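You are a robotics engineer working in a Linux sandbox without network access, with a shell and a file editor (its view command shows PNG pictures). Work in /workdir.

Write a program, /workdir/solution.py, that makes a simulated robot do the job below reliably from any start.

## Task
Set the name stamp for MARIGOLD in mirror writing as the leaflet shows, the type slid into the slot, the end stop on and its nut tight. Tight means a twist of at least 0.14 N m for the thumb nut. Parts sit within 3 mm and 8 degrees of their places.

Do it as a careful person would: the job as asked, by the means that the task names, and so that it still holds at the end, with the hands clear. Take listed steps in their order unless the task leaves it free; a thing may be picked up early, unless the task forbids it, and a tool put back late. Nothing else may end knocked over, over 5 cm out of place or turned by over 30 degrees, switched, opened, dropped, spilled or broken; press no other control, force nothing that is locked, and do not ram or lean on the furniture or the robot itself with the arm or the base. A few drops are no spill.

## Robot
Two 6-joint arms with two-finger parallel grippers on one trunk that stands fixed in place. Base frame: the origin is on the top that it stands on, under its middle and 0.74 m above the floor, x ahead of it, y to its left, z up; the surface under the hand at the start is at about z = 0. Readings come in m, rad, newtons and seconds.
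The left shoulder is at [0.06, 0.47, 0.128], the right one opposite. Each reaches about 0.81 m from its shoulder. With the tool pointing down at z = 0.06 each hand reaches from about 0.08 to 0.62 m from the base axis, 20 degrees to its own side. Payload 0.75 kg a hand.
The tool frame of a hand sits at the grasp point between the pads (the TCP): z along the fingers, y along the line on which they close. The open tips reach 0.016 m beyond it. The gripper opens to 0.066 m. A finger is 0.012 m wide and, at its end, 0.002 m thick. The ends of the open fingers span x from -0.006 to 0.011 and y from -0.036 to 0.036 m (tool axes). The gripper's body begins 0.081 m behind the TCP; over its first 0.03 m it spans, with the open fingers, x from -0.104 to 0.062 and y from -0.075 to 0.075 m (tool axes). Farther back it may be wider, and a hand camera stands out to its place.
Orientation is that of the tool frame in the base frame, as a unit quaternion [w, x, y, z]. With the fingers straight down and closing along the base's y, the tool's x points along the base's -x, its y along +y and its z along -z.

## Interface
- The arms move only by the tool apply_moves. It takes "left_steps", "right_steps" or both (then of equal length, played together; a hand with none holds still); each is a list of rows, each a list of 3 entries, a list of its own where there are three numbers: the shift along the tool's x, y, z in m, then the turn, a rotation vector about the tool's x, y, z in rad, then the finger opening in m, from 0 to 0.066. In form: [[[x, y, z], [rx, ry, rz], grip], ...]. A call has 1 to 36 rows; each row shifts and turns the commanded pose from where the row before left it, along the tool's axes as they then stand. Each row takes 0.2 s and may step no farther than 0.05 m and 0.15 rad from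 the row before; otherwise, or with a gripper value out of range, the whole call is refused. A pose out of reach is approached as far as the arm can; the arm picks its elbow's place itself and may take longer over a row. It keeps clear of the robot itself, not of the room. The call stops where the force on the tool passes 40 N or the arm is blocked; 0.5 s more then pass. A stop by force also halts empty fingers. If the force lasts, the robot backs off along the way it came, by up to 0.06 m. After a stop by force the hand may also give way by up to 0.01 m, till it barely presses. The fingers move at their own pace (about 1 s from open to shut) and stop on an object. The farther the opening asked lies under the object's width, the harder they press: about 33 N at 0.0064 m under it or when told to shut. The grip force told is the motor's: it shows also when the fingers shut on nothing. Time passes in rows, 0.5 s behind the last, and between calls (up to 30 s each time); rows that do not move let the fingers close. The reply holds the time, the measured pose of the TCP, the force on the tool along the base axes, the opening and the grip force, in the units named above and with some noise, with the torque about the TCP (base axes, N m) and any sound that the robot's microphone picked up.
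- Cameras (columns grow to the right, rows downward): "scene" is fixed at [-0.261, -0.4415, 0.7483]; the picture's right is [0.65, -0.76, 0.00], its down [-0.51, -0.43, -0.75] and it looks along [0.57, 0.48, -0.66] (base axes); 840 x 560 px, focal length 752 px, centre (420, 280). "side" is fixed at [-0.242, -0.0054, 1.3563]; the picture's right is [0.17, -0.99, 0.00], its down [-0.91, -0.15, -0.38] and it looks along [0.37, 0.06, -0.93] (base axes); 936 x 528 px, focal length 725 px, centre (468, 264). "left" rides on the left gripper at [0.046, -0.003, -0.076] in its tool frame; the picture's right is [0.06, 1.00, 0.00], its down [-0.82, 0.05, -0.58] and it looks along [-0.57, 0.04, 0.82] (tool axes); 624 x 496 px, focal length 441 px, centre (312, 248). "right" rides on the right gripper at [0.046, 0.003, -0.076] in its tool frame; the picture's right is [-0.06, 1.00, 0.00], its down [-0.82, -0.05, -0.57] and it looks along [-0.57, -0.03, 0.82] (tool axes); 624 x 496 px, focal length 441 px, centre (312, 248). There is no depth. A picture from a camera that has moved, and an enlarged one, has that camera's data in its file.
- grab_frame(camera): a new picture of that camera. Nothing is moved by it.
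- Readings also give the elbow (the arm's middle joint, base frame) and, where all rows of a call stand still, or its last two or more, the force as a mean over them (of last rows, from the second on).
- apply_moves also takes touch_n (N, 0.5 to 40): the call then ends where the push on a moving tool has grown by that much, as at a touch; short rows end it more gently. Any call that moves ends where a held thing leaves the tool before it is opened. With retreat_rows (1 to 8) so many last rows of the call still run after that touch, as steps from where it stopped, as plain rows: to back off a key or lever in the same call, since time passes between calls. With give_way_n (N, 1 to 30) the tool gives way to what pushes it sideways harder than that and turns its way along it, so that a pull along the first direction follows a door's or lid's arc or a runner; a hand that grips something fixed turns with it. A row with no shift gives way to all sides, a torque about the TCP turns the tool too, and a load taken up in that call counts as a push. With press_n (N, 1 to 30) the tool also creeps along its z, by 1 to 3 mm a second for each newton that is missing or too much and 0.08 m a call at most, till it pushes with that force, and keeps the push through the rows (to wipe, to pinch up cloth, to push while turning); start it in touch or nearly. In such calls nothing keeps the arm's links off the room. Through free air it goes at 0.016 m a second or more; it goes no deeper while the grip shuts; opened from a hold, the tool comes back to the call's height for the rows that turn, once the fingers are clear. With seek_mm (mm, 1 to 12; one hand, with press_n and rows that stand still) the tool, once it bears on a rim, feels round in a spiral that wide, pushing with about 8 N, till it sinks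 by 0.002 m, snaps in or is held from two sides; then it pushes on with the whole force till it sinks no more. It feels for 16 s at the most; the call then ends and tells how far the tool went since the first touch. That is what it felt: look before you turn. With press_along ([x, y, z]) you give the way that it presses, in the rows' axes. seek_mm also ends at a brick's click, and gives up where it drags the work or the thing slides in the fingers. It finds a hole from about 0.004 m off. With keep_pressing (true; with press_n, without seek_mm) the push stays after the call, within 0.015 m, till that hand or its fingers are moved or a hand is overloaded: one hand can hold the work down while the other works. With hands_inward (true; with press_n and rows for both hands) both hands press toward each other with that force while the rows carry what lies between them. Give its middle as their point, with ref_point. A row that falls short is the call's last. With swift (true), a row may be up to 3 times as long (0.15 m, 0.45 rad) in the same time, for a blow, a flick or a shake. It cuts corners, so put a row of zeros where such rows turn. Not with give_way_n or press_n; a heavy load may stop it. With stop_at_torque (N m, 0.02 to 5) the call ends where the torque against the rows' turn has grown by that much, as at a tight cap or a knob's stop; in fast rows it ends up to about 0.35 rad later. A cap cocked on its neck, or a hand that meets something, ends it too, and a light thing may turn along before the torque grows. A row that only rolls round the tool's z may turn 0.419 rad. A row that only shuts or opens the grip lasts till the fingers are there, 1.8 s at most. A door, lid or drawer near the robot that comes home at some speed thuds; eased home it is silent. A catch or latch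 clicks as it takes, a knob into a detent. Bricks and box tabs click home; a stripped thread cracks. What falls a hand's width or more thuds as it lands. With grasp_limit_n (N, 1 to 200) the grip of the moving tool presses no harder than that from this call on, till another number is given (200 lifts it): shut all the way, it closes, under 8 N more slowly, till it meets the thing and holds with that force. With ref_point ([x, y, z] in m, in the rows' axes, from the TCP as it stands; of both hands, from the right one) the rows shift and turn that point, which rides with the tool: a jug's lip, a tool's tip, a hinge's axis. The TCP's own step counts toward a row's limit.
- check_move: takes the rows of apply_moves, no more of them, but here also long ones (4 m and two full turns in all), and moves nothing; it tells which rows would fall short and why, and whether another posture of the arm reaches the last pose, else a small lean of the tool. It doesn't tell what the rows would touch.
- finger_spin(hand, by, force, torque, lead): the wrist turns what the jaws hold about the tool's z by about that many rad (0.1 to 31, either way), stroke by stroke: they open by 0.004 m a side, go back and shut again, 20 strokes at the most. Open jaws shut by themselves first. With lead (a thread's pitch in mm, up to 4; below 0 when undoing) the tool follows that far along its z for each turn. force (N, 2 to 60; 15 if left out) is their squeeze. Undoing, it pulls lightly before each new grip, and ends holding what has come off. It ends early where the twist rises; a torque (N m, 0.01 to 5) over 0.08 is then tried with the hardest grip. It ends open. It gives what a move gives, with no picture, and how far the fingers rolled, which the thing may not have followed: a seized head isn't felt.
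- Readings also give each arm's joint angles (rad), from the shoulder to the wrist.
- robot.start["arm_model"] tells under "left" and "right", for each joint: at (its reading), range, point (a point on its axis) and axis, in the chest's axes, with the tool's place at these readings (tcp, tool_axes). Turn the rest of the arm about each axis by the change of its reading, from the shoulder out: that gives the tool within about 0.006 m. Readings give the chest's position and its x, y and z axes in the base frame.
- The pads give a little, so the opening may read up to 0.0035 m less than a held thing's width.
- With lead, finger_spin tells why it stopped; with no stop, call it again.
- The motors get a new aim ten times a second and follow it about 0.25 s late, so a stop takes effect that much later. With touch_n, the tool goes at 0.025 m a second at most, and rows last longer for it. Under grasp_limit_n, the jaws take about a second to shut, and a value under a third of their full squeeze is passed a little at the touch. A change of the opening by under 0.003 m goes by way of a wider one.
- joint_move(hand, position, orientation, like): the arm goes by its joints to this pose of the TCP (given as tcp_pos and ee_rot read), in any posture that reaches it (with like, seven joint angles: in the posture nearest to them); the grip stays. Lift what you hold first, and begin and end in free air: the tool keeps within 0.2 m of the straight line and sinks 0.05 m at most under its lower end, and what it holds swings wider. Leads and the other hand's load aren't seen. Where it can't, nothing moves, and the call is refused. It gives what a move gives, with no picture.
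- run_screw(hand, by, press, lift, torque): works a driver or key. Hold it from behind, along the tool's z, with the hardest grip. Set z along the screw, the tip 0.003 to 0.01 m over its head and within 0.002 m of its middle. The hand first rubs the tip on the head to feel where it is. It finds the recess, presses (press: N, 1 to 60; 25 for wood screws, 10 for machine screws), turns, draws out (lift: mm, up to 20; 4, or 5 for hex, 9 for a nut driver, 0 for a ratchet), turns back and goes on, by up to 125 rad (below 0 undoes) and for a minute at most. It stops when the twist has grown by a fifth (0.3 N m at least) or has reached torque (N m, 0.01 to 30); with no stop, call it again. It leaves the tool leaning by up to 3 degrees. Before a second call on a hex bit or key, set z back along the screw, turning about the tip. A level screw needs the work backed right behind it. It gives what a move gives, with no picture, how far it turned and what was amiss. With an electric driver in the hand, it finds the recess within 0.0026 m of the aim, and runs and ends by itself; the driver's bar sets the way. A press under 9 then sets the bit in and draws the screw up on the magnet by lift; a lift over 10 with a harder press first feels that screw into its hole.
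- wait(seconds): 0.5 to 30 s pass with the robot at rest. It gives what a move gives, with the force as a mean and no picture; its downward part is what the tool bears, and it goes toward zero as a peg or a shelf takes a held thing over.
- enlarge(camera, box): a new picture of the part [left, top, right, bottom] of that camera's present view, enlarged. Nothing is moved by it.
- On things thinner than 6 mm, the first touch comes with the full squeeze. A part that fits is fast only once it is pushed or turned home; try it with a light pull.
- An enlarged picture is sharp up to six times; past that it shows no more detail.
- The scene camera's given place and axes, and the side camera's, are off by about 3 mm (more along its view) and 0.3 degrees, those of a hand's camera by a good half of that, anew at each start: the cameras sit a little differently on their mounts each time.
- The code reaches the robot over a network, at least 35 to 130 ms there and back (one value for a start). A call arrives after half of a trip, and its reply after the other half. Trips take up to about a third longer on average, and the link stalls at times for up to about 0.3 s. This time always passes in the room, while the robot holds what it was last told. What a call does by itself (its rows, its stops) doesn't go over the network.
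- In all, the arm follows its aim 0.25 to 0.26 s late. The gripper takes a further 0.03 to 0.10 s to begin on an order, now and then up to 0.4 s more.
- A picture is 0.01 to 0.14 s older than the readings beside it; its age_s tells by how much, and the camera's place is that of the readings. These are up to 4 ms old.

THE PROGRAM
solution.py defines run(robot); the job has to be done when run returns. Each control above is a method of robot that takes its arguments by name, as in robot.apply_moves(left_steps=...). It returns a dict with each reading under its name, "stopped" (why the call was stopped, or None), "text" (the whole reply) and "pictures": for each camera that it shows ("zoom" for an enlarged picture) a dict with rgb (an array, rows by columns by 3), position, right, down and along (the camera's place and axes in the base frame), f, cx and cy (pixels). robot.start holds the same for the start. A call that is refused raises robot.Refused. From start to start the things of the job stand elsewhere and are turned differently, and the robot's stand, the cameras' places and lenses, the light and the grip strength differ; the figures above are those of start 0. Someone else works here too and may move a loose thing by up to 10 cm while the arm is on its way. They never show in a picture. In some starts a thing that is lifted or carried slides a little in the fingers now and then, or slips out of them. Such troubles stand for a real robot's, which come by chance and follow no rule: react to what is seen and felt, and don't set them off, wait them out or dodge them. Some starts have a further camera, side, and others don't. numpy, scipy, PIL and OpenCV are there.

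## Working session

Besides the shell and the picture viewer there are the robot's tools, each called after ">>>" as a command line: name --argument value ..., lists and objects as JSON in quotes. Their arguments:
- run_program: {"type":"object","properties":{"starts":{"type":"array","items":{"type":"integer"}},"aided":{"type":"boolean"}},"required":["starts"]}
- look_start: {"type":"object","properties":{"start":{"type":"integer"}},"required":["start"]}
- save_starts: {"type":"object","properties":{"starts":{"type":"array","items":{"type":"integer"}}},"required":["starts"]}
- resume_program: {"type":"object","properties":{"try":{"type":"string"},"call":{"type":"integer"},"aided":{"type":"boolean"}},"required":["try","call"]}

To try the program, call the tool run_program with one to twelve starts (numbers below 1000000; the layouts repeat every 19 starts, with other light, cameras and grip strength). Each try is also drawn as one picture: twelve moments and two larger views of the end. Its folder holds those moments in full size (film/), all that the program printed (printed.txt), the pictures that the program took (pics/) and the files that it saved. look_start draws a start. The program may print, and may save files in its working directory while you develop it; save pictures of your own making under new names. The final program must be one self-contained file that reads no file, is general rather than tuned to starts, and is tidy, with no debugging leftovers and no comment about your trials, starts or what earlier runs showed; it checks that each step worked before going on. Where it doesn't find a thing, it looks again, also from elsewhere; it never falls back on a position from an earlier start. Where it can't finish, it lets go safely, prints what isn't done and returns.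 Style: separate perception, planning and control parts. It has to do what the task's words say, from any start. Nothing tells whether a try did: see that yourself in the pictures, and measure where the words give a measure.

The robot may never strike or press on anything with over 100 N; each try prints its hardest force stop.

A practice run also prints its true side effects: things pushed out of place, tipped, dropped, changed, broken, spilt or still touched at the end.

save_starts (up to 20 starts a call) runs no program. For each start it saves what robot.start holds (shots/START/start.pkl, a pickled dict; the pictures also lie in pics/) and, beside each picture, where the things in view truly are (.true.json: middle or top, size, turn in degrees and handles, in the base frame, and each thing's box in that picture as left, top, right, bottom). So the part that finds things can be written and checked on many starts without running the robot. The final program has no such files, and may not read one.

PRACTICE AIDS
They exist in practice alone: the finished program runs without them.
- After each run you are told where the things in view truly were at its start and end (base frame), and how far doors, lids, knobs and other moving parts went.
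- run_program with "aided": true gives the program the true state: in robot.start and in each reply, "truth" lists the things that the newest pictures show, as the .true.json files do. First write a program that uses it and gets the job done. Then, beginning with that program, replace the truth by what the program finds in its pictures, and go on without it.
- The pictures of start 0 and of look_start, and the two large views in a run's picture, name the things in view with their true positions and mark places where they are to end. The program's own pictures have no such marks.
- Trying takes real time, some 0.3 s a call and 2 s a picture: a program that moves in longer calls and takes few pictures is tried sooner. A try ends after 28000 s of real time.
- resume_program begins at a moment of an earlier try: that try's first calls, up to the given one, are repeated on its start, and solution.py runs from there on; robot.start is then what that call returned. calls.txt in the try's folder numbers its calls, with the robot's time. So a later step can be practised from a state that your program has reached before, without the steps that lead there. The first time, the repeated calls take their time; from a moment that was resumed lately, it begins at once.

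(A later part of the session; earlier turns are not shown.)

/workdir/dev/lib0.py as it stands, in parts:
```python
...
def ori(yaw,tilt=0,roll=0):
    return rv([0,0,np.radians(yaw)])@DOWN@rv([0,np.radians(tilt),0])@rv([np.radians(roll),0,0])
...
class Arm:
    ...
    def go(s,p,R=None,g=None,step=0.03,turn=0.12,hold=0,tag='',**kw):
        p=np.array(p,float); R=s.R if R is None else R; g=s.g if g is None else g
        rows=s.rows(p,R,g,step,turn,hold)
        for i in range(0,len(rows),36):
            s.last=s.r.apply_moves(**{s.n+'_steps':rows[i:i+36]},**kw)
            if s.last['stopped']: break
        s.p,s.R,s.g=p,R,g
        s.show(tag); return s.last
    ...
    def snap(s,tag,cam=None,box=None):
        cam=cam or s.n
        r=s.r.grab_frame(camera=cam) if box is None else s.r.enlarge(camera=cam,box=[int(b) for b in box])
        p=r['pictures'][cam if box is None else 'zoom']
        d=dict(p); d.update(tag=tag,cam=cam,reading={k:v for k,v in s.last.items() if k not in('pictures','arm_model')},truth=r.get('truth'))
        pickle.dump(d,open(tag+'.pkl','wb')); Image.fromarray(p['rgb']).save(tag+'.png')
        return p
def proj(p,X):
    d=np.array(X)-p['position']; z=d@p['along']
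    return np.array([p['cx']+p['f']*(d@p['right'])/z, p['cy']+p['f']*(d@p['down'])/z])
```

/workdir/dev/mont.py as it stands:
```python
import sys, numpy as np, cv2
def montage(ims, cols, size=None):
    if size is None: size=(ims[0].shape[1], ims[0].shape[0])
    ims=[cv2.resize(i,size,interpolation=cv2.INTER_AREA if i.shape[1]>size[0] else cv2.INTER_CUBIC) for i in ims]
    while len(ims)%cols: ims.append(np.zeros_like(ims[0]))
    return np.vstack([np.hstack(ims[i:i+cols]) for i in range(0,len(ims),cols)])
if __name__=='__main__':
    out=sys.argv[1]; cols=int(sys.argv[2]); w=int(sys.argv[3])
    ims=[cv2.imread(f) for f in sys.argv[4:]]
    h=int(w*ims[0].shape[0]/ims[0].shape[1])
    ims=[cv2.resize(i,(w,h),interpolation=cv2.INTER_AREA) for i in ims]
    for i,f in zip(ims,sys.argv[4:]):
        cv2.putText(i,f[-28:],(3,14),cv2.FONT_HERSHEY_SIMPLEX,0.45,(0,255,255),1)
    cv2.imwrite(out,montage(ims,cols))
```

```bash
cd /workdir; cut -c1-230 runs/003_start0/printed.txt | head -64; cd runs/003_start0; python3 /workdir/dev/mont.py /workdir/tmp/a.png 3 624 v0.png v1.png v2.png v3.png v4.png v5.png v6.png v7.png v8.png
```

```text
park left t=2.5 cmd=[250. 350. 220.] err=[-1.  -2.5 -0.8] rot=[-0.2 -0.2  0.1] F=[3.7, -3.3, 1.2] M=[-0.04, -0.19, 0.0] op=0.0659 gf=0.1 q=[0.576, -0.436, 0.0, 2.028, 0.0, 1.56, 0.571]  pics=[]
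t: 2.5
left_tcp_pos: [0.249, 0.3475, 0.2192]
left_ee_rot: [-0.003, 0.002, 1.0, 0.003]
left_wrist_force: [3.7, -3.3, 1.2]
left_moment: [-0.04, -0.19, 0.0]
left_opening: 0.0659
left_gripper_force: 0.1
left_joint angles: [0.576, -0.436, 0.0, 2.028, 0.0, 1.56, 0.571]
left_elbow: [-0.001, 0.51, 0.4249]
right_tcp_pos: [0.3758, -0.2496, 0.222]
right_ee_rot: [-0.005, -0.002, 1.0, -0.003]
right_wrist_force: [-0.5, 0.0, 0.0]
right_moment: [-0.12, -0.02, -0.03]
right_opening: 0.0659
right_gripper_force: 0.0
right_joint angles: [0.609, 0.094, 0.0, 1.473, 0.0, 1.587, 0.606]
right_elbow: [0.1319, -0.4198, 0.4211]
left joints allow a turn about the tool's z of: [3.491, -2.443]
chest position: [0.0002, 0.0, 0.128]
chest axes: [[1.0, 0.0, 0.0], [0.0, 1.0, 0.0], [0.0, 0.0, 1.0]]
dict_keys(['stopped', 'text', 't', 'left_tcp_pos', 'left_ee_rot', 'left_wrist_force', 'left_moment', 'left_opening', 'left_gripper_force', 'left_joint angles', 'left_elbow', 'right_tcp_pos', 'right_ee_rot', 'right_wrist_force', 'r
a right t=4.1 cmd=[ 300. -150.  160.] err=[1.7 0.6 3.8] rot=[ 0.1 -0.3  0. ] F=[-0.7, 0.6, 2.9] M=[-0.19, 0.15, 0.0] op=0.0659 gf=0.0 q=[0.925, 0.161, 0.0, 1.581, 0.002, 1.403, 0.918]  pics=[]
same right t=4.9 cmd=[ 300. -150.  160.] err=[1.7 0.7 3.4] rot=[ 0.2 -0.3 -0. ] F=[1.4, 0.7, 2.8] M=[-0.15, 0.15, 0.01] op=0.0659 gf=0.1 q=[0.925, 0.161, 0.0, 1.583, 0.002, 1.403, 0.92]  pics=[]
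same right t=5.8 cmd=[ 300. -150.  160.] err=[1.4 0.4 3.2] rot=[ 0.1 -0.3  0. ] F=[0.6, -0.2, 3.4] M=[-0.2, 0.15, 0.0] op=0.0659 gf=0.0 q=[0.925, 0.161, 0.0, 1.583, 0.002, 1.401, 0.92]  pics=[]
same right t=6.6 cmd=[ 300. -150.  160.] err=[1.4 0.3 3. ] rot=[ 0.1 -0.3  0. ] F=[0.0, 0.3, 2.7] M=[-0.16, 0.16, 0.01] op=0.0659 gf=0.1 q=[0.925, 0.161, 0.0, 1.583, 0.002, 1.401, 0.92]  pics=[]
b right t=10.5 cmd=[ 335. -100.  140.] err=[ 1.  -0.4  0.2] rot=[-0.1 -0.2 -0.3] F=[-4.9, -7.3, -2.0] M=[0.18, -0.13, -0.04] op=0.0659 gf=0.0 q=[0.932, 0.372, 0.0, 1.351, -0.005, 1.417, -0.632]  pics=[]
c right t=11.9 cmd=[335. -60. 100.] err=[ 0.5 -0.1  1.6] rot=[-0.6 -0.1  0.1] F=[-4.9, -7.5, -0.7] M=[-0.16, 0.18, 0.0] op=0.0659 gf=0.1 q=[0.983, 0.522, 0.0, 1.239, -0.007, 1.389, -0.59]  pics=[]
+x1 right t=13.1 cmd=[336. -60. 100.] err=[0.1 0.7 1.4] rot=[-0.5 -0.2  0.1] F=[-1.9, -2.1, 0.9] M=[-0.17, 0.18, 0.0] op=0.0659 gf=0.0 q=[0.983, 0.524, 0.0, 1.237, -0.009, 1.386, -0.59]  pics=[]
+x1 right t=13.9 cmd=[337. -60. 100.] err=[-0.8  0.8  1.4] rot=[-0.5 -0.2  0.1] F=[-2.7, -4.0, 0.3] M=[-0.17, 0.13, -0.02] op=0.0659 gf=0.0 q=[0.983, 0.524, 0.0, 1.237, -0.009, 1.386, -0.59]  pics=[]
+x1 right t=14.7 cmd=[338. -60. 100.] err=[-1.5  0.9  1.3] rot=[-0.5 -0.2  0.1] F=[-5.6, -7.3, -1.5] M=[-0.02, 0.07, -0.03] op=0.0659 gf=0.1 q=[0.981, 0.525, 0.0, 1.236, -0.009, 1.386, -0.59]  pics=[]
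+x1 right t=15.5 cmd=[339. -60. 100.] err=[-1.   0.4  0.9] rot=[-0.5 -0.2  0. ] F=[-5.6, -7.0, 0.4] M=[-0.01, 0.08, 0.0] op=0.0659 gf=0.1 q=[0.979, 0.525, 0.0, 1.236, -0.009, 1.386, -0.592]  pics=[]
-x1 right t=16.3 cmd=[338. -60. 100.] err=[0.2 0.4 0.9] rot=[-0.5 -0.2  0. ] F=[-2.9, -4.0, 1.1] M=[-0.1, 0.12, -0.03] op=0.0659 gf=0.1 q=[0.977, 0.525, 0.0, 1.234, -0.009, 1.386, -0.592]  pics=[]
-x1 right t=17.2 cmd=[337. -60. 100.] err=[1.2 0.4 0.9] rot=[-0.5 -0.2  0. ] F=[-0.5, -1.1, 1.2] M=[-0.19, 0.17, -0.02] op=0.0659 gf=0.0 q=[0.977, 0.527, 0.0, 1.234, -0.009, 1.386, -0.592]  pics=[]
-x1 right t=18.0 cmd=[336. -60. 100.] err=[2.4 0.7 0.5] rot=[-0.4 -0.2  0. ] F=[1.2, 2.0, 2.7] M=[-0.18, 0.15, -0.02] op=0.0659 gf=0.1 q=[0.977, 0.527, 0.0, 1.237, -0.009, 1.382, -0.592]  pics=[]
-x1 right t=18.9 cmd=[335. -60. 100.] err=[ 3.1  0.1 -0.4] rot=[-0.5 -0.2 -0.1] F=[2.9, 3.9, 1.6] M=[-0.15, 0.16, -0.01] op=0.0659 gf=0.1 q=[0.979, 0.527, 0.0, 1.239, -0.009, 1.381, -0.59]  pics=[]
+y1 right t=19.7 cmd=[335. -59. 100.] err=[ 2.8 -1.1 -0.9] rot=[-0.5 -0.2 -0.1] F=[0.7, 0.2, 0.3] M=[-0.01, 0.08, 0.02] op=0.0659 gf=0.0 q=[0.979, 0.527, 0.0, 1.241, -0.009, 1.381, -0.59]  pics=[]
+y1 right t=20.6 cmd=[335. -58. 100.] err=[ 1.6 -1.5 -1.1] rot=[-0.5 -0.2 -0.1] F=[-0.6, -2.2, -0.3] M=[0.03, 0.04, 0.01] op=0.0659 gf=0.1 q=[0.981, 0.527, 0.0, 1.241, -0.009, 1.381, -0.588]  pics=[]
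+y1 right t=21.4 cmd=[335. -57. 100.] err=[ 1.7 -2.4 -1.1] rot=[-0.5 -0.2 -0.1] F=[-2.5, -3.9, -0.6] M=[0.05, 0.01, 0.0] op=0.0659 gf=0.0 q=[0.981, 0.527, 0.0, 1.241, -0.009, 1.381, -0.588]  pics=[]
+y1 right t=22.2 cmd=[335. -56. 100.] err=[ 2.2 -2.1  0.5] rot=[-0.3 -0.3 -0.1] F=[-4.7, -8.9, -2.1] M=[0.25, -0.1, -0.02] op=0.0659 gf=0.1 q=[0.981, 0.527, 0.0, 1.236, -0.009, 1.381, -0.586]  pics=[]
-y1 right t=23.1 cmd=[335. -57. 100.] err=[ 2.2 -1.   0.5] rot=[-0.3 -0.3 -0.1] F=[-1.4, -2.2, 0.3] M=[0.03, -0.01, 0.01] op=0.0659 gf=0.0 q=[0.983, 0.527, 0.0, 1.236, -0.009, 1.382, -0.586]  pics=[]
-y1 right t=23.9 cmd=[335. -58. 100.] err=[ 2.2 -0.   0.4] rot=[-0.3 -0.3 -0.1] F=[-0.5, -0.8, 1.1] M=[0.03, 0.05, 0.0] op=0.0659 gf=0.1 q=[0.983, 0.527, 0.0, 1.236, -0.009, 1.382, -0.586]  pics=[]
-y1 right t=24.7 cmd=[335. -59. 100.] err=[2.  0.7 0. ] rot=[-0.4 -0.2 -0.2] F=[2.5, 3.2, 2.3] M=[-0.09, 0.14, 0.0] op=0.0659 gf=0.0 q=[0.983, 0.527, 0.0, 1.236, -0.009, 1.382, -0.586]  pics=[]
-y1 right t=25.6 cmd=[335. -60. 100.] err=[ 1.6  1.1 -0.8] rot=[-0.5 -0.2 -0.2] F=[3.0, 4.2, 2.0] M=[-0.12, 0.11, 0.02] op=0.0659 gf=0.1 q=[0.983, 0.527, 0.0, 1.239, -0.009, 1.381, -0.586]  pics=[]
+z1 right t=26.4 cmd=[335. -60. 101.] err=[ 1.2  0.5 -2.3] rot=[-0.6 -0.1 -0.1] F=[3.1, 5.6, 1.3] M=[-0.07, 0.09, 0.0] op=0.0659 gf=0.0 q=[0.983, 0.527, 0.0, 1.241, -0.009, 1.381, -0.586]  pics=[]
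+z1 right t=27.3 cmd=[335. -60. 102.] err=[ 1.2  0.4 -3.4] rot=[-0.6 -0.1 -0.1] F=[1.7, 3.9, 0.6] M=[0.01, 0.02, -0.04] op=0.0659 gf=0.0 q=[0.983, 0.527, 0.0, 1.243, -0.009, 1.381, -0.586]  pics=[]
+z1 right t=28.1 cmd=[335. -60. 103.] err=[ 1.2  0.4 -4.4] rot=[-0.6 -0.1 -0.1] F=[1.0, 1.7, -1.4] M=[0.19, -0.07, 0.01] op=0.0659 gf=0.0 q=[0.983, 0.527, 0.0, 1.243, -0.009, 1.381, -0.586]  pics=[]
+z1 right t=28.9 cmd=[335. -60. 104.] err=[ 1.   0.1 -5.3] rot=[-0.7 -0.1 -0.1] F=[-0.3, 0.6, -2.3] M=[0.2, -0.13, -0.01] op=0.0659 gf=0.1 q=[0.983, 0.527, 0.0, 1.243, -0.009, 1.384, -0.586]  pics=[]
-z1 right t=29.7 cmd=[335. -60. 103.] err=[ 1.   0.1 -4.2] rot=[-0.7 -0.1 -0.1] F=[0.4, 0.3, -1.3] M=[0.26, -0.06, 0.02] op=0.0659 gf=0.1 q=[0.983, 0.527, 0.0, 1.243, -0.009, 1.384, -0.586]  pics=[]
-z1 right t=30.5 cmd=[335. -60. 102.] err=[ 1.   0.  -3.1] rot=[-0.7 -0.1 -0.1] F=[4.0, 4.9, 1.6] M=[-0.13, 0.12, 0.01] op=0.0659 gf=0.0 q=[0.983, 0.527, 0.0, 1.243, -0.009, 1.384, -0.586]  pics=[]
-z1 right t=31.4 cmd=[335. -60. 101.] err=[ 1.   0.  -2.2] rot=[-0.7 -0.1 -0.1] F=[1.0, 1.6, -0.2] M=[-0.15, 0.09, -0.01] op=0.0659 gf=0.0 q=[0.983, 0.527, 0.0, 1.243, -0.009, 1.384, -0.586]  pics=[]
-z1 right t=32.2 cmd=[335. -60. 100.] err=[ 0.8  0.3 -2.5] rot=[-0.7 -0.1 -0.1] F=[3.6, 5.6, 1.5] M=[-0.16, 0.14, 0.0] op=0.0659 gf=0.0 q=[0.983, 0.527, 0.0, 1.246, -0.009, 1.379, -0.586]  pics=[]
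d right t=33.0 cmd=[335. -60.  70.] err=[1.1 0.7 5.6] rot=[-0.  -0.5  0. ] F=[0.7, 0.8, 3.2] M=[-0.15, 0.13, -0.02] op=0.0659 gf=0.1 q=[0.983, 0.538, 0.0, 1.302, -0.009, 1.297, -0.586]  pics=[]
e right t=34.6 cmd=[335. -30. 140.] err=[ 2.1 -2.1 -7.4] rot=[ 1.3 -0.  -0.1] F=[-3.1, -6.2, -0.2] M=[0.1, 0.04, 0.06] op=0.0659 gf=0.0 q=[1.066, 1.002, 0.0, 0.291, -0.185, 2.129, -0.579]  pics=[]
f right t=36.8 cmd=[335.   0. 140.] err=[  0.9  -2.1 -16.6] rot=[-0.3  0.3  0.1] F=[6.3, 9.4, -0.2] M=[-0.15, 0.05, 0.04] op=0.0659 gf=0.0 q=[0.965, 0.483, 0.0, 1.269, 0.222, 1.117, -0.677]  pics=[]
g right t=40.6 cmd=[280. -30. 160.] err=[ 1.2 -5.4 -5.4] rot=[ 1.1 -0.5 -0.2] F=[-3.8, -8.5, -2.8] M=[0.18, -0.05, -0.02] op=0.0659 gf=0.0 q=[1.1, 0.45, 0.0, 1.18, 0.002, 1.491, 1.103]  pics=[]
h right t=42.2 cmd=[300. -50. 100.] err=[ 2.4 -2.2 -0.5] rot=[ 1.3 -0.6 -0.3] F=[0.3, 0.4, 3.4] M=[-0.2, 0.07, 0.02] op=0.0659 gf=0.0 q=[1.044, 0.461, 0.0, 1.349, 0.003, 1.307, 1.047]  pics=[]
grip right t=43.9 cmd=[300. -50. 100.] err=[ 2.6 -2.3 -2.3] rot=[ 1.4 -0.6 -0.2] F=[-0.4, 2.1, 3.1] M=[-0.19, 0.16, 0.02] op=0.0198 gf=0.1 q=[1.044, 0.463, 0.0, 1.354, 0.003, 1.3, 1.044]  pics=[]
grip right t=45.3 cmd=[300. -50. 100.] err=[ 1.8 -2.1 -2.8] rot=[ 1.4 -0.5 -0.2] F=[0.1, 0.9, 1.2] M=[-0.07, -0.01, 0.03] op=0.0 gf=25.7 q=[1.044, 0.463, 0.0, 1.354, 0.007, 1.3, 1.044]  pics=[]
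right hand would fall short: row 7, 8, 9, 10, 11 (row 7: the arm is stretched; short by 0.014 m and 0.087 rad; no clear posture reaches the last pose from here)
t: 47.3
left_tcp_pos: [0.2464, 0.3498, 0.2191]
left_ee_rot: [-0.004, 0.003, 1.0, 0.001]
left_wrist_force: [0.7, 0.1, -0.2]
```

View /workdir/tmp/a.png

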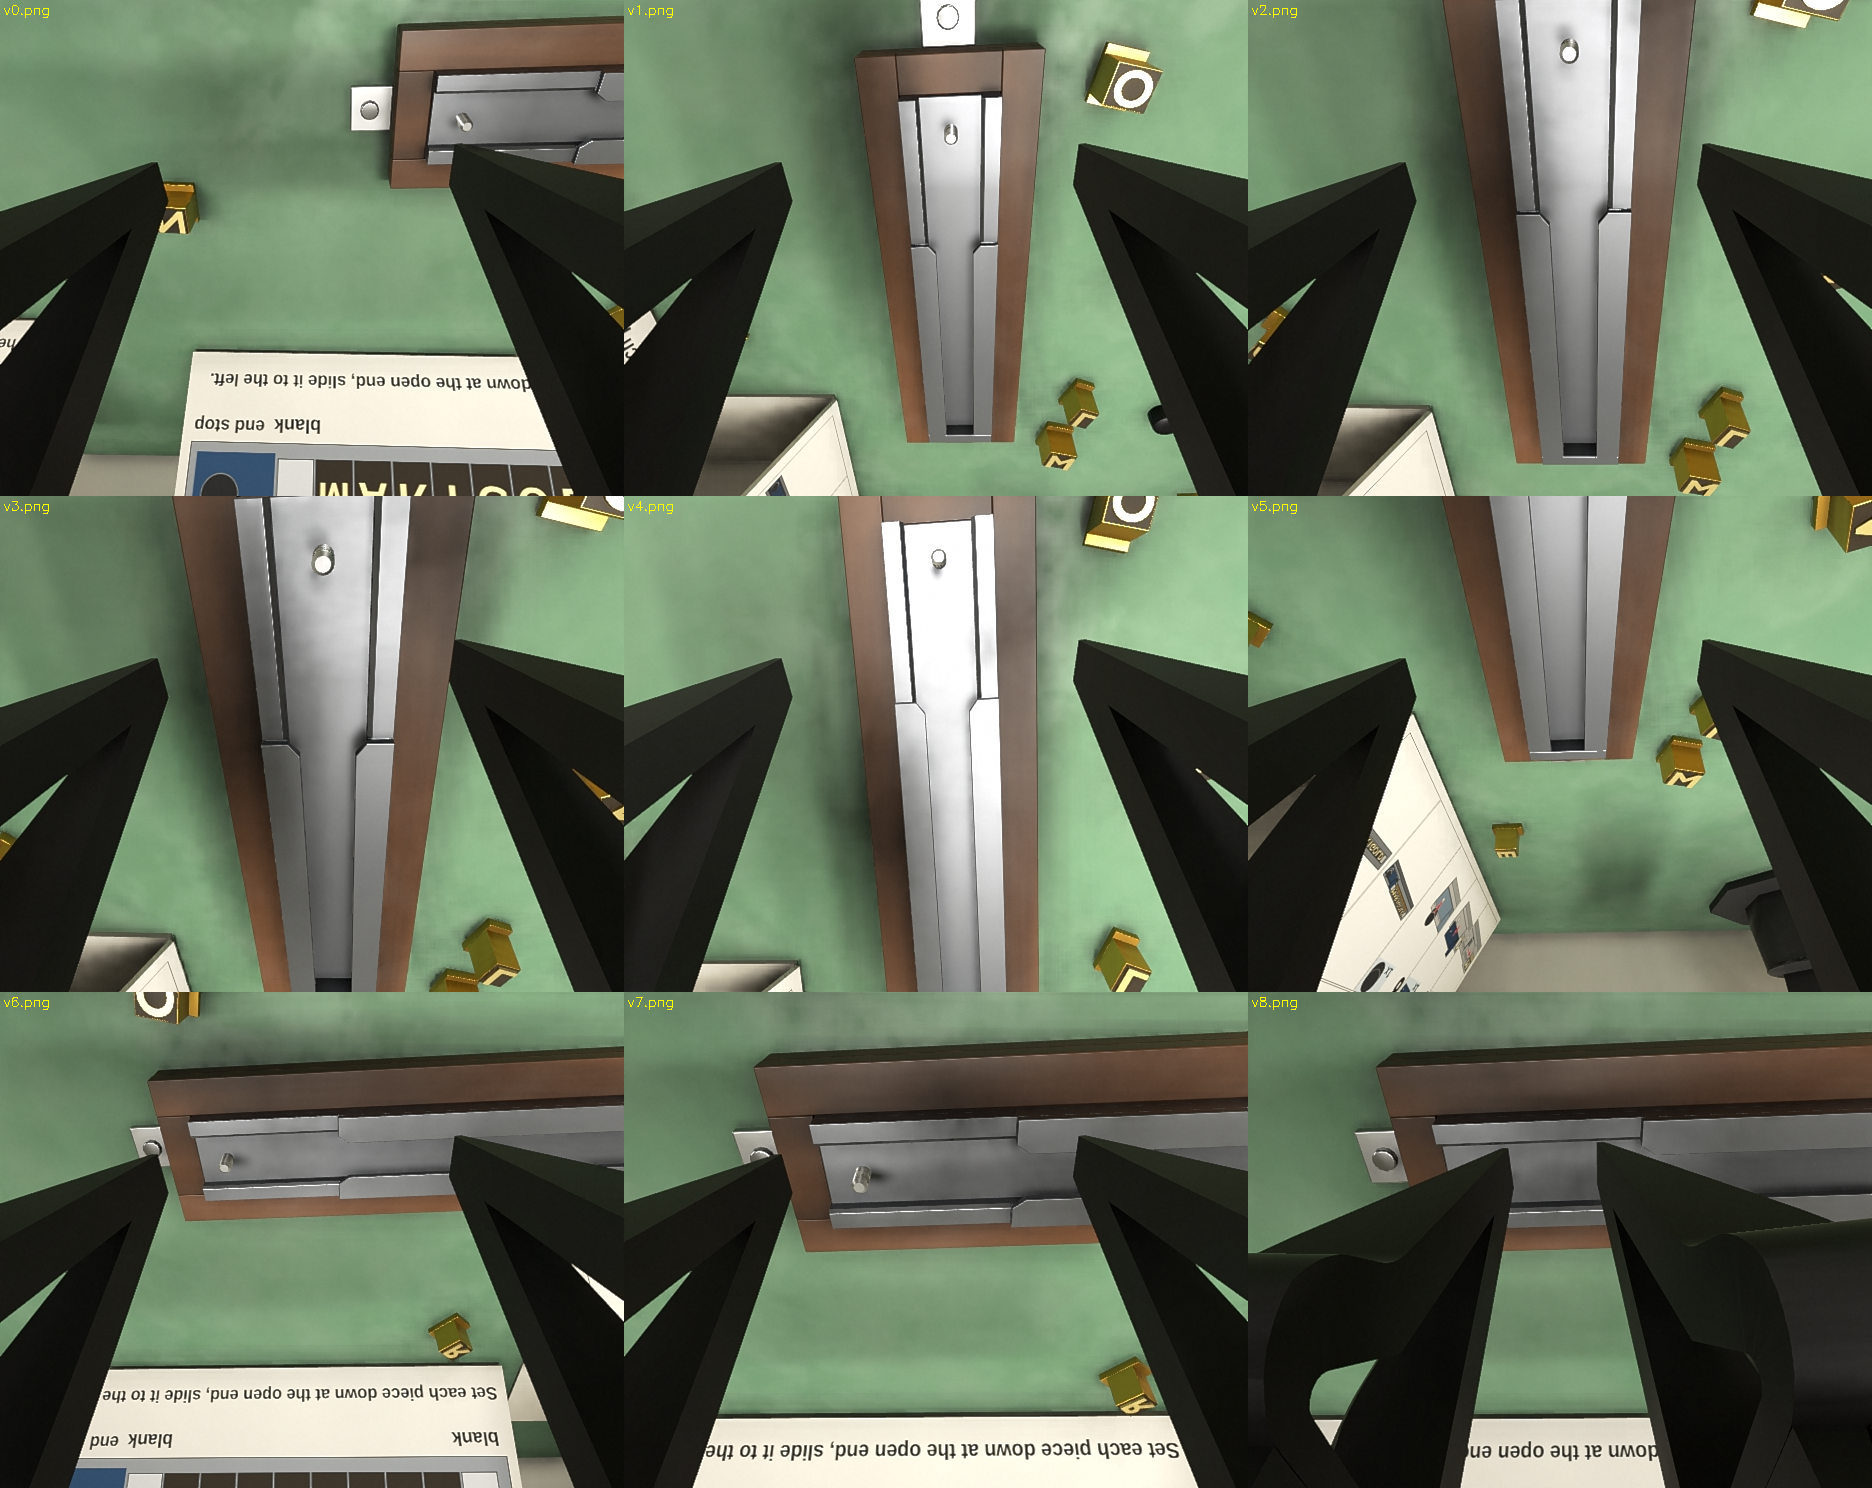

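```bash
cd /workdir; cat dev/lib0.py > solution.py; cat >> solution.py <<'EOF'
def run(robot):
    R=Arm(robot,'right'); L=Arm(robot,'left')
    T={}
    for t in robot.start['truth']: T[t['name']+('2' if t['name'] in T else '')]=t
    L.go([0.25,0.40,0.22]); R.go([0.25,-0.40,0.22])
    def zoom(A,cam,X,tag,k,base):
        u=proj(base,X); h,w=base['rgb'].shape[:2]
        b=[u[0]-w/k/2,u[1]-h/k/2,u[0]+w/k/2,u[1]+h/k/2]
        dx=max(0,-b[0])-max(0,b[2]-w); dy=max(0,-b[1])-max(0,b[3]-h)
        A.snap(tag,cam,[b[0]+dx,b[1]+dy,b[2]+dx,b[3]+dy])
    for cam in('scene','side'):
        p=R.snap(cam,cam)
        zoom(R,cam,[0.335,0.02,0.02],cam+'_h',3.5 if cam=='scene' else 5.5,p)
        zoom(R,cam,[0.335,-0.06,0.02],cam+'_h1',6,p)
        zoom(R,cam,[0.335,0.10,0.02],cam+'_h2',6,p)
    def see(A,X,yaw,tilt,d,tag,k):
        Rm=ori(yaw,tilt)
        # put X on the ray through the upper middle of the picture
        ray=np.array([-np.sin(np.radians(20)),0,np.cos(np.radians(20))])
        p=np.array(X)-Rm@(np.array([0.046,0,-0.076])+d*ray)
        A.go([A.p[0],A.p[1],max(A.p[2],0.10)])
        A.go([p[0],p[1],max(p[2],0.10)],Rm); A.go(p,hold=3,tag=tag)
        b=A.snap(tag)
        if k>1: zoom(A,A.n,X,tag+'z',k,b)
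    see(R,[0.335,-0.06,0.02],90,0,0.16,'h1',2)
    see(R,[0.335,-0.03,0.02],90,-25,0.15,'h2',2.5)
    see(R,[0.335,-0.07,0.02],0,-25,0.16,'h3',2)
    see(R,[0.335,-0.09,0.02],45,-20,0.16,'h4',2)
    see(R,[0.335,-0.06,0.02],-60,10,0.17,'h5',2)
    for n in('letter o type','letter d type','blank spacer2','letter i type','letter n type','letter a type'):
        t=T[n]; y=(t['yaw']+90-45+90)%180-90+45
        see(R,t['centre'],y,0,0.15,n.replace(' ','_')+'_a',3)
        see(R,t['centre'],y+40 if y<45 else y-40,-15,0.15,n.replace(' ','_')+'_b',3)
    R.go([0.25,-0.35,0.2],ori(0))
    see(L,[0.335,0.11,0.02],-90,0,0.17,'h6',2)
    see(L,[0.335,0.11,0.02],0,-20,0.17,'h7',2)
    see(L,[0.335,0.12,0.02],70,10,0.17,'h8',2)
    for n in('letter l type','letter m type','letter g type','letter e type','thumb nut'):
        t=T[n]; y=(t['yaw']+90+45+90)%180-90-45
        see(L,t['centre'],y,0,0.15,n.replace(' ','_')+'_a',3)
        see(L,t['centre'],y+40 if y<-45 else y-40,-15,0.15,n.replace(' ','_')+'_b',3)
    see(L,T['end stop']['centre'],-135,0,0.2,'stop_a',2)
    see(L,T['end stop']['centre'],-90,-15,0.2,'stop_b',2)
    see(L,T['letter r type']['centre'],-30,-25,0.18,'letter_r_type_a',3)
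EOF
```

```text
(no output)
```

>>> run_program --starts '[0]' --aided true

```text
start 0: the program ran to its end; ended at 186 s after 176 calls; force stops 0; side effects: none; picture: runs/004_start0/film.png
truly, at the start (base frame, m): blank spacer middle [0.176, -0.006, 0.011], turned -104.0 degrees; letter d type middle [0.152, -0.106, 0.013], turned -126.0 degrees; letter l type middle [0.251, 0.119, 0.013], turned -24.0 degrees; letter o type middle [0.259, -0.099, 0.013], turned 166.0 degrees; letter g type middle [0.136, 0.27, 0.013], turned -177.0 degrees; letter i type middle [0.231, -0.293, 0.013], turned 77.0 degrees; letter r type middle [0.49, 0.054, 0.013], turned -137.0 degrees; letter a type middle [0.225, 0.007, 0.013], turned -72.0 degrees; letter m type middle [0.262, 0.169, 0.013], turned 163.0 degrees; blank spacer middle [0.232, -0.196, 0.011], turned -49.0 degrees; end stop middle [0.106, 0.061, 0.01], turned 135.0 degrees; thumb nut middle [0.184, 0.145, 0.007], turned 27.0 degrees; letter n type middle [0.39, -0.24, 0.013], turned -94.0 degrees; type holder middle [0.335, 0.02, 0.021], turned -90.0 degrees; letter e type middle [0.39, 0.28, 0.013], turned -87.0 degrees; knurled nut middle [0.43, -0.45, 0.005], turned -90.0 degrees
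truly, at the end (base frame, m): blank spacer middle [0.176, -0.006, 0.011], turned -104.0 degrees; letter d type middle [0.152, -0.106, 0.013], turned -126.0 degrees; letter l type middle [0.251, 0.119, 0.013], turned -24.0 degrees; letter o type middle [0.259, -0.099, 0.013], turned 166.0 degrees; letter g type middle [0.136, 0.27, 0.013], turned -177.0 degrees; letter i type middle [0.231, -0.293, 0.013], turned 77.0 degrees; letter r type middle [0.49, 0.054, 0.013], turned -137.0 degrees; letter a type middle [0.225, 0.007, 0.013], turned -72.0 degrees; letter m type middle [0.262, 0.169, 0.013], turned 163.0 degrees; blank spacer middle [0.232, -0.196, 0.011], turned -49.0 degrees; end stop middle [0.106, 0.061, 0.01], turned 135.0 degrees; thumb nut middle [0.184, 0.145, 0.007], turned 27.0 degrees; letter e type middle [0.39, 0.28, 0.013], turned -87.0 degrees; buckle middle [0.225, -0.448, 0.016], turned -90.0 degrees; type holder middle [0.335, 0.02, 0.021], turned -90.0 degrees; leaflet middle [0.55, 0.318, 0.133], turned -85.0 degrees
[]
 left t=165.2 cmd=[181.6 149.7 100. ] err=[ 274.5 -121.8   52.5] rot=[  -0.6  -19.8 -178.4] F=[1.6, -1.6, -3.6] M=[-0.15, -0.16, 0.06] op=0.0659 gf=0.1 q=[0.787, 0.918, 0.0, 0.367, 0.161, 1.7, 2.871]  pics=[]
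 left t=166.2 cmd=[163.8 153.6 100. ] err=[ 292.4 -124.4   69.9] rot=[-20.8  29.5 139.6] F=[-2.1, 3.2, 0.6] M=[-0.11, -0.14, 0.08] op=0.0659 gf=0.1 q=[0.785, 0.953, 0.0, 0.239, 0.164, 1.773, 2.913]  pics=[]
thumb_nut_b left t=167.2 cmd=[163.8 153.6  68.4] err=[ 296.7 -131.3   79.5] rot=[-20.5  29.5 139.7] F=[-1.8, 1.7, 2.8] M=[-0.02, 0.12, -0.07] op=0.0659 gf=0.1 q=[0.787, 1.002, 0.0, 0.218, 0.164, 1.749, 2.911]  pics=[]
 left t=169.0 cmd=[163.8 153.6 100. ] err=[ 292.4 -120.2   64.7] rot=[-19.5  29.  139.9] F=[6.4, -6.6, 0.5] M=[0.07, 0.1, 0.0] op=0.0659 gf=0.1 q=[0.78, 0.918, 0.0, 0.323, 0.164, 1.744, 2.902]  pics=[]
 left t=173.0 cmd=[121.8  76.8 121.9] err=[409.6   3.3  66. ] rot=[-20.2  29.4 140.3] F=[-9.3, 5.4, -4.0] M=[-0.01, -0.21, 0.06] op=0.0659 gf=0.2 q=[0.595, 0.723, 0.0, 0.674, 0.3, 1.377, 0.744]  pics=[]
stop_a left t=174.6 cmd=[121.8  76.8 121.9] err=[409.5   3.2  66.3] rot=[-20.2  29.4 140.2] F=[-9.4, 5.3, -3.5] M=[-0.05, -0.19, 0.08] op=0.0659 gf=0.1 q=[0.595, 0.724, 0.0, 0.672, 0.302, 1.379, 0.744]  pics=[]
 left t=176.0 cmd=[121.8  76.8 121.9] err=[409.6   3.2  66.4] rot=[-20.2  29.4 140.2] F=[-8.5, 5.1, -3.6] M=[-0.07, -0.15, 0.08] op=0.0659 gf=0.0 q=[0.595, 0.724, 0.0, 0.67, 0.302, 1.379, 0.744]  pics=[]
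 left t=178.1 cmd=[106.  111.6 112.3] err=[418.7 -64.   84.6] rot=[-20.   30.  133.1] F=[-4.3, 3.8, -0.8] M=[-0.19, -0.08, -0.06] op=0.0659 gf=0.0 q=[0.731, 0.916, 0.0, 0.251, 0.021, 1.573, 1.6]  pics=[]
stop_b left t=179.5 cmd=[106.  111.6 112.3] err=[418.8 -64.   84.6] rot=[-20.   30.  133.1] F=[-3.4, 4.5, -0.3] M=[-0.15, -0.12, -0.01] op=0.0659 gf=0.0 q=[0.731, 0.918, 0.0, 0.251, 0.021, 1.573, 1.6]  pics=[]
 left t=181.0 cmd=[106.  111.6 112.3] err=[418.8 -64.1  84.6] rot=[-20.   30.  133.1] F=[-3.0, 2.5, -0.1] M=[-0.19, -0.11, -0.03] op=0.0659 gf=0.1 q=[0.731, 0.918, 0.0, 0.25, 0.021, 1.573, 1.6]  pics=[]
 left t=184.2 cmd=[443.7  80.7 100. ] err=[-134.3  180.   -57.3] rot=[-19.7  29.6 132.2] F=[5.4, -4.8, -1.1] M=[0.12, 0.12, -0.1] op=0.0659 gf=0.1 q=[0.661, 0.075, 0.0, 2.142, 0.075, 0.906, 2.449]  pics=[]
letter_r_type_a left t=185.6 cmd=[443.7  80.7  90.8] err=[-132.1  177.9  -51.1] rot=[-20.9  29.9 132.7] F=[0.5, 0.5, 2.2] M=[0.06, 0.06, -0.03] op=0.0659 gf=0.2 q=[0.661, 0.082, 0.0, 2.147, 0.079, 0.878, 2.459]  pics=[]
```

```bash
cd /workdir; cd runs/004_start0; grep -v '^ ' printed.txt | cut -c1-100;  python3 /workdir/dev/mont.py /workdir/tmp/a.png 3 624 h{1,2,3,4,5,6,7,8}z.png stop_az.png
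```

```text
h1 right t=14.3 cmd=[335.  -68.7  94.4] err=[ 0.7 -0.1  2.8] rot=[-0.2 -0.3 -0.2] F=[-1.2, -1.9, 1.7
h2 right t=18.7 cmd=[335.  -62.3  76.6] err=[1.6 1.  4.7] rot=[-0.1 -0.6 -0. ] F=[0.4, -0.1, 2.8] M=
h3 right t=25.2 cmd=[295.7 -70.   83.7] err=[ 2.1 -0.1  3.4] rot=[-0.  -0.4 -0.4] F=[-0.6, -0.6, 2.2
h4 right t=30.1 cmd=[ 311.2 -113.8   86.9] err=[0.5 0.8 1.1] rot=[-0.4 -0.4 -0.1] F=[1.6, 1.8, 2.3] 
h5 right t=36.8 cmd=[336.3 -62.2 104.6] err=[-0.3 -1.6  0.6] rot=[-0.4 -0.4  0.4] F=[-4.7, -6.8, -1.
letter_o_type_a right t=44.4 cmd=[ 257.7 -104.1   78. ] err=[ 2.  -0.3  1.3] rot=[-0.1 -0.5 -0.3] F=
letter_o_type_b right t=49.2 cmd=[ 241.3 -111.9   74.4] err=[2.9 1.4 5.6] rot=[ 0.  -0.5 -0.2] F=[1.
letter_d_type_a right t=55.0 cmd=[ 147.7 -102.9   78. ] err=[ 3.5 -1.2  2.4] rot=[ 0.  -0.7 -0.1] F=
letter_d_type_b right t=59.9 cmd=[ 130.1 -107.5   74.4] err=[ 2.7 -0.3  2.4] rot=[ 0.  -0.8 -0.4] F=
blank_spacer2_a right t=64.6 cmd=[ 228.  -199.5   76. ] err=[ 1.5 -0.   4.6] rot=[ 0.1 -0.7 -0. ] F=
blank_spacer2_b right t=69.5 cmd=[ 228.6 -217.7   72.4] err=[2.  1.2 3. ] rot=[ 0.1 -0.5 -0.1] F=[-0
letter_i_type_a right t=75.9 cmd=[ 225.8 -291.8   78. ] err=[1.5 2.3 4.3] rot=[ 0.2 -0.6  0.3] F=[-0
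letter_i_type_b right t=80.9 cmd=[ 211.5 -303.    74.4] err=[1.1 1.5 4.3] rot=[ 0.2 -0.4 -0.4] F=[0.
letter_n_type_a right t=86.0 cmd=[ 384.7 -239.6   78. ] err=[1.1 1.7 5.3] rot=[ 0.1 -0.3  0.2] F=[0.
letter_n_type_b right t=90.9 cmd=[ 372.3 -252.9   74.4] err=[0.6 0.2 5.4] rot=[ 0.1 -0.3 -0.1] F=[-0
letter_a_type_a right t=96.6 cmd=[220.    5.4  78. ] err=[ 3.2 -0.3  4.4] rot=[-0.1 -0.6  0.2] F=[-0
letter_a_type_b right t=101.5 cmd=[213.4 -11.6  74.4] err=[3.6 0.7 5.6] rot=[-0.4 -0.3 -0. ] F=[0.6,
h6 left t=111.1 cmd=[335.  122.1 103.7] err=[-3.1  1.8  3.2] rot=[-0.   0.2  0.3] F=[-3.7, 4.6, -1.1
h7 left t=117.5 cmd=[294.9 110.   94.5] err=[ 0.9 -1.   5. ] rot=[-0.4  0.1  0.3] F=[0.3, -0.2, 3.1]
h8 left t=123.3 cmd=[335.9 122.4 104.6] err=[-1.8  1.4  2. ] rot=[-0.1  0.  -0.3] F=[-3.1, 4.1, 0.4]
letter_l_type_a left t=128.6 cmd=[253.2 123.8  78. ] err=[59.9 -2.5  8.9] rot=[  -4.1  -10.3 -120. ]
letter_l_type_b left t=132.4 cmd=[245.  140.1  74.4] err=[ 69.6 -21.    7.7] rot=[   7.5  -31.  -156
letter_m_type_a left t=137.2 cmd=[263.6 174.1  78. ] err=[ 46.5 -92.3  23. ] rot=[   8.1  -31.  -155
letter_m_type_b left t=141.9 cmd=[253.4 189.2  74.4] err=[  69.4 -112.7   25.1] rot=[  10.6  -36.5 -
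letter_g_type_a left t=146.6 cmd=[135.7 275.3  78. ] err=[ 315.2 -247.2   72.4] rot=[  10.4  -36.9 -
letter_g_type_b left t=151.4 cmd=[121.  286.   74.4] err=[ 343.6 -264.5   75.1] rot=[-18.3  44.2 172
letter_e_type_a left t=155.1 cmd=[384.7 279.7  78. ] err=[  73.3 -254.1   68.2] rot=[-11.8  19.  127
letter_e_type_b left t=159.6 cmd=[372.5 293.2  74.4] err=[  85.  -275.9   76.6] rot=[-18.6  34.4 151
thumb_nut_a left t=163.5 cmd=[181.6 149.7  72. ] err=[ 277.  -127.7   56.5] rot=[  -0.6  -19.8 -177.
thumb_nut_b left t=167.2 cmd=[163.8 153.6  68.4] err=[ 296.7 -131.3   79.5] rot=[-20.5  29.5 139.7] 
stop_a left t=174.6 cmd=[121.8  76.8 121.9] err=[409.5   3.2  66.3] rot=[-20.2  29.4 140.2] F=[-9.4,
stop_b left t=179.5 cmd=[106.  111.6 112.3] err=[418.8 -64.   84.6] rot=[-20.   30.  133.1] F=[-3.4,
letter_r_type_a left t=185.6 cmd=[443.7  80.7  90.8] err=[-132.1  177.9  -51.1] rot=[-20.9  29.9 132
```

View /workdir/tmp/a.png

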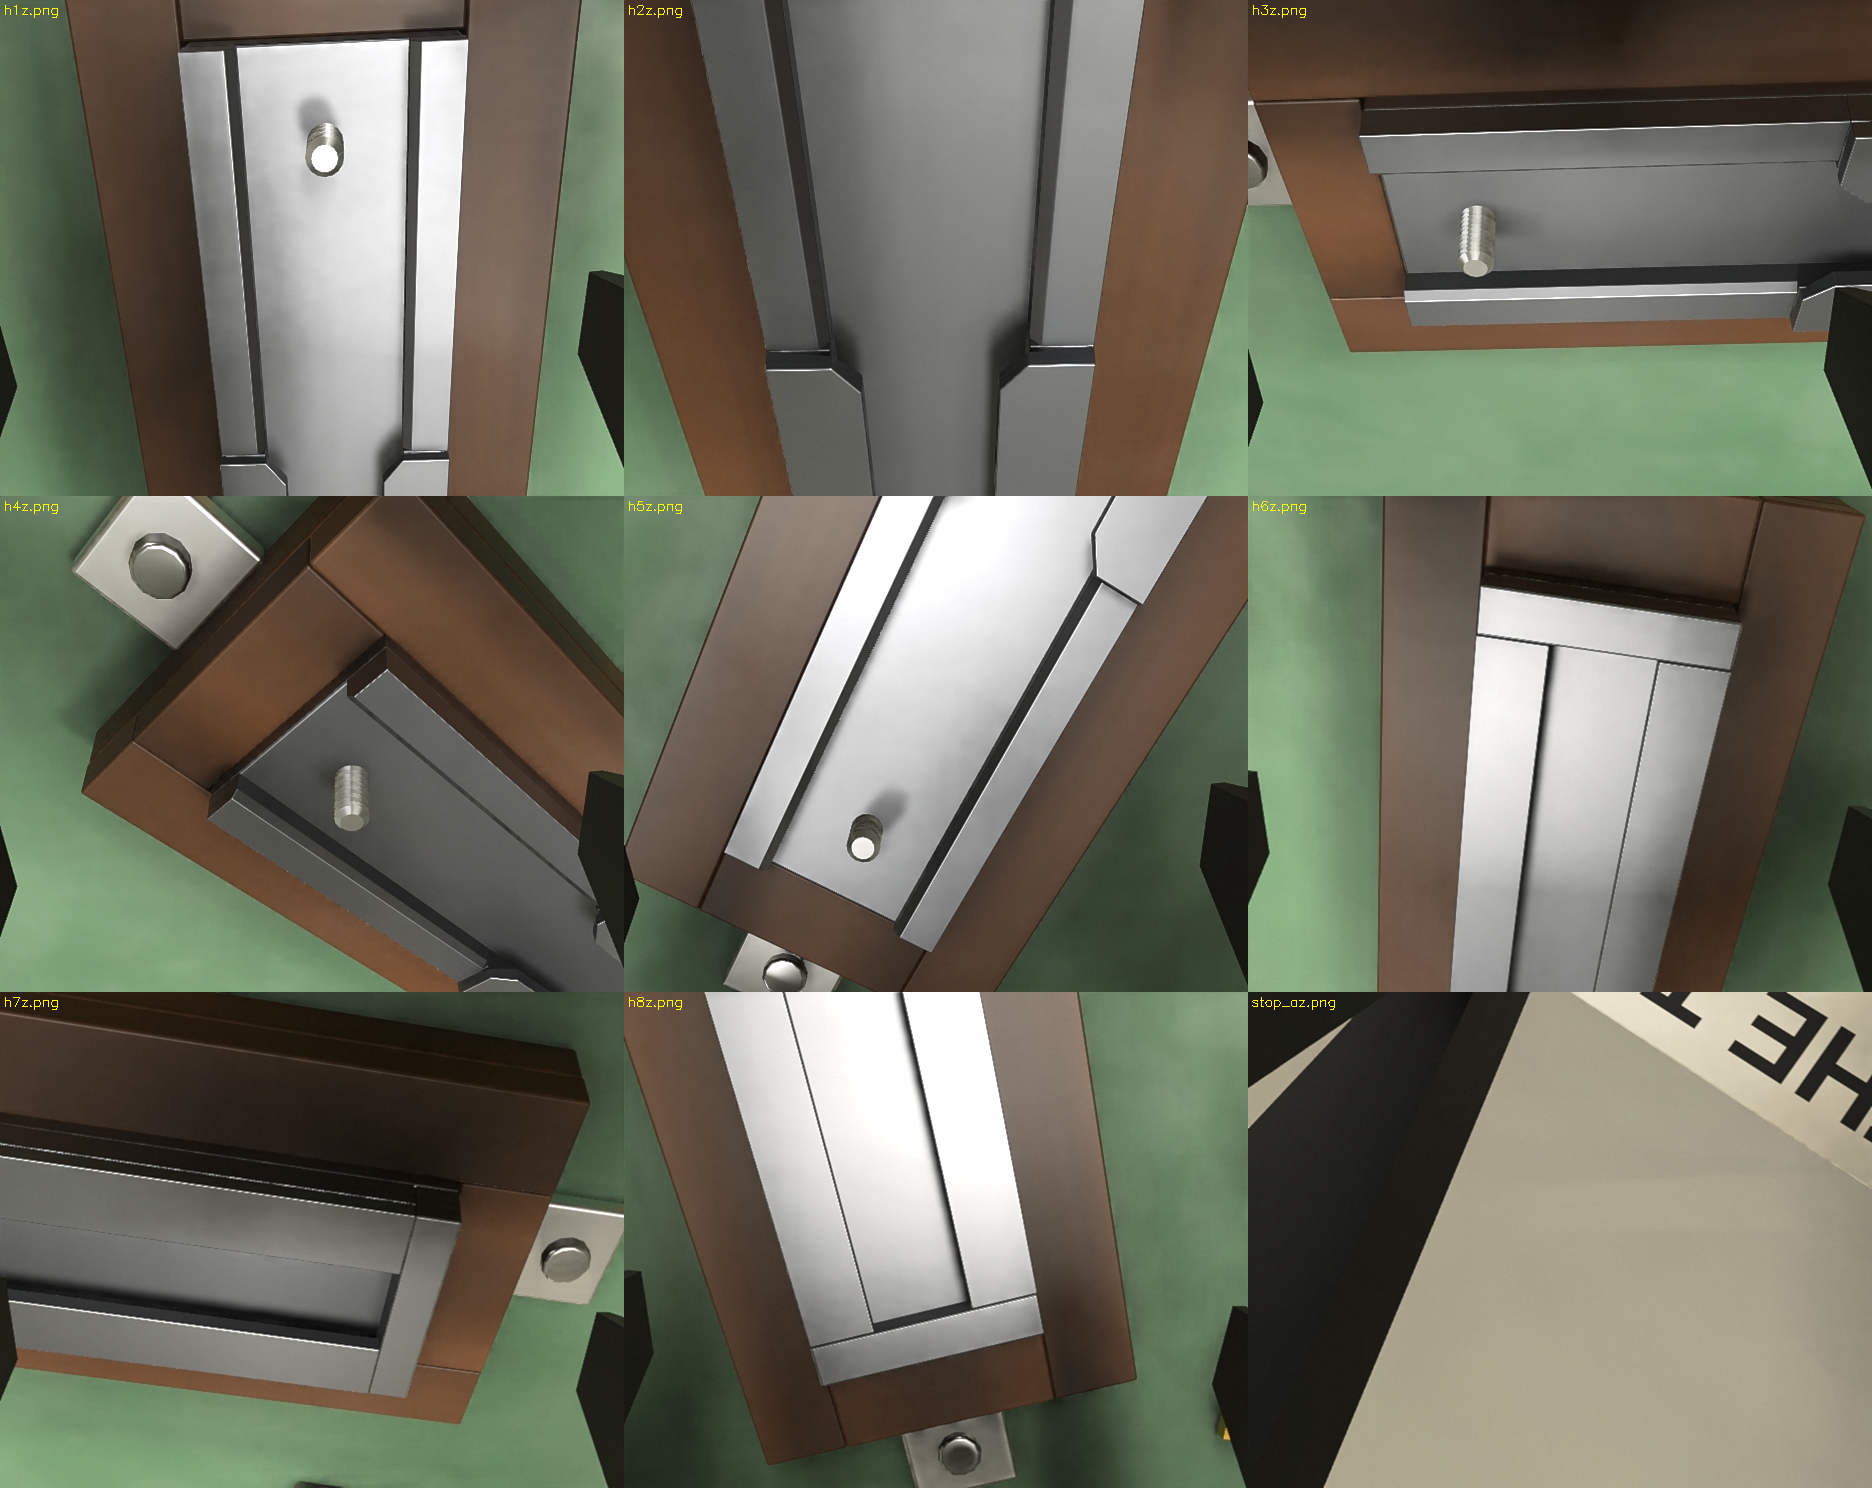

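```bash
cd /workdir; cd runs/004_start0; python3 /workdir/dev/mont.py /workdir/tmp/a.png 4 480 letter_{o,d,i,n,a}_type_{a,b}z.png blank_spacer2_{a,b}z.png
```

```text
(no output)
```

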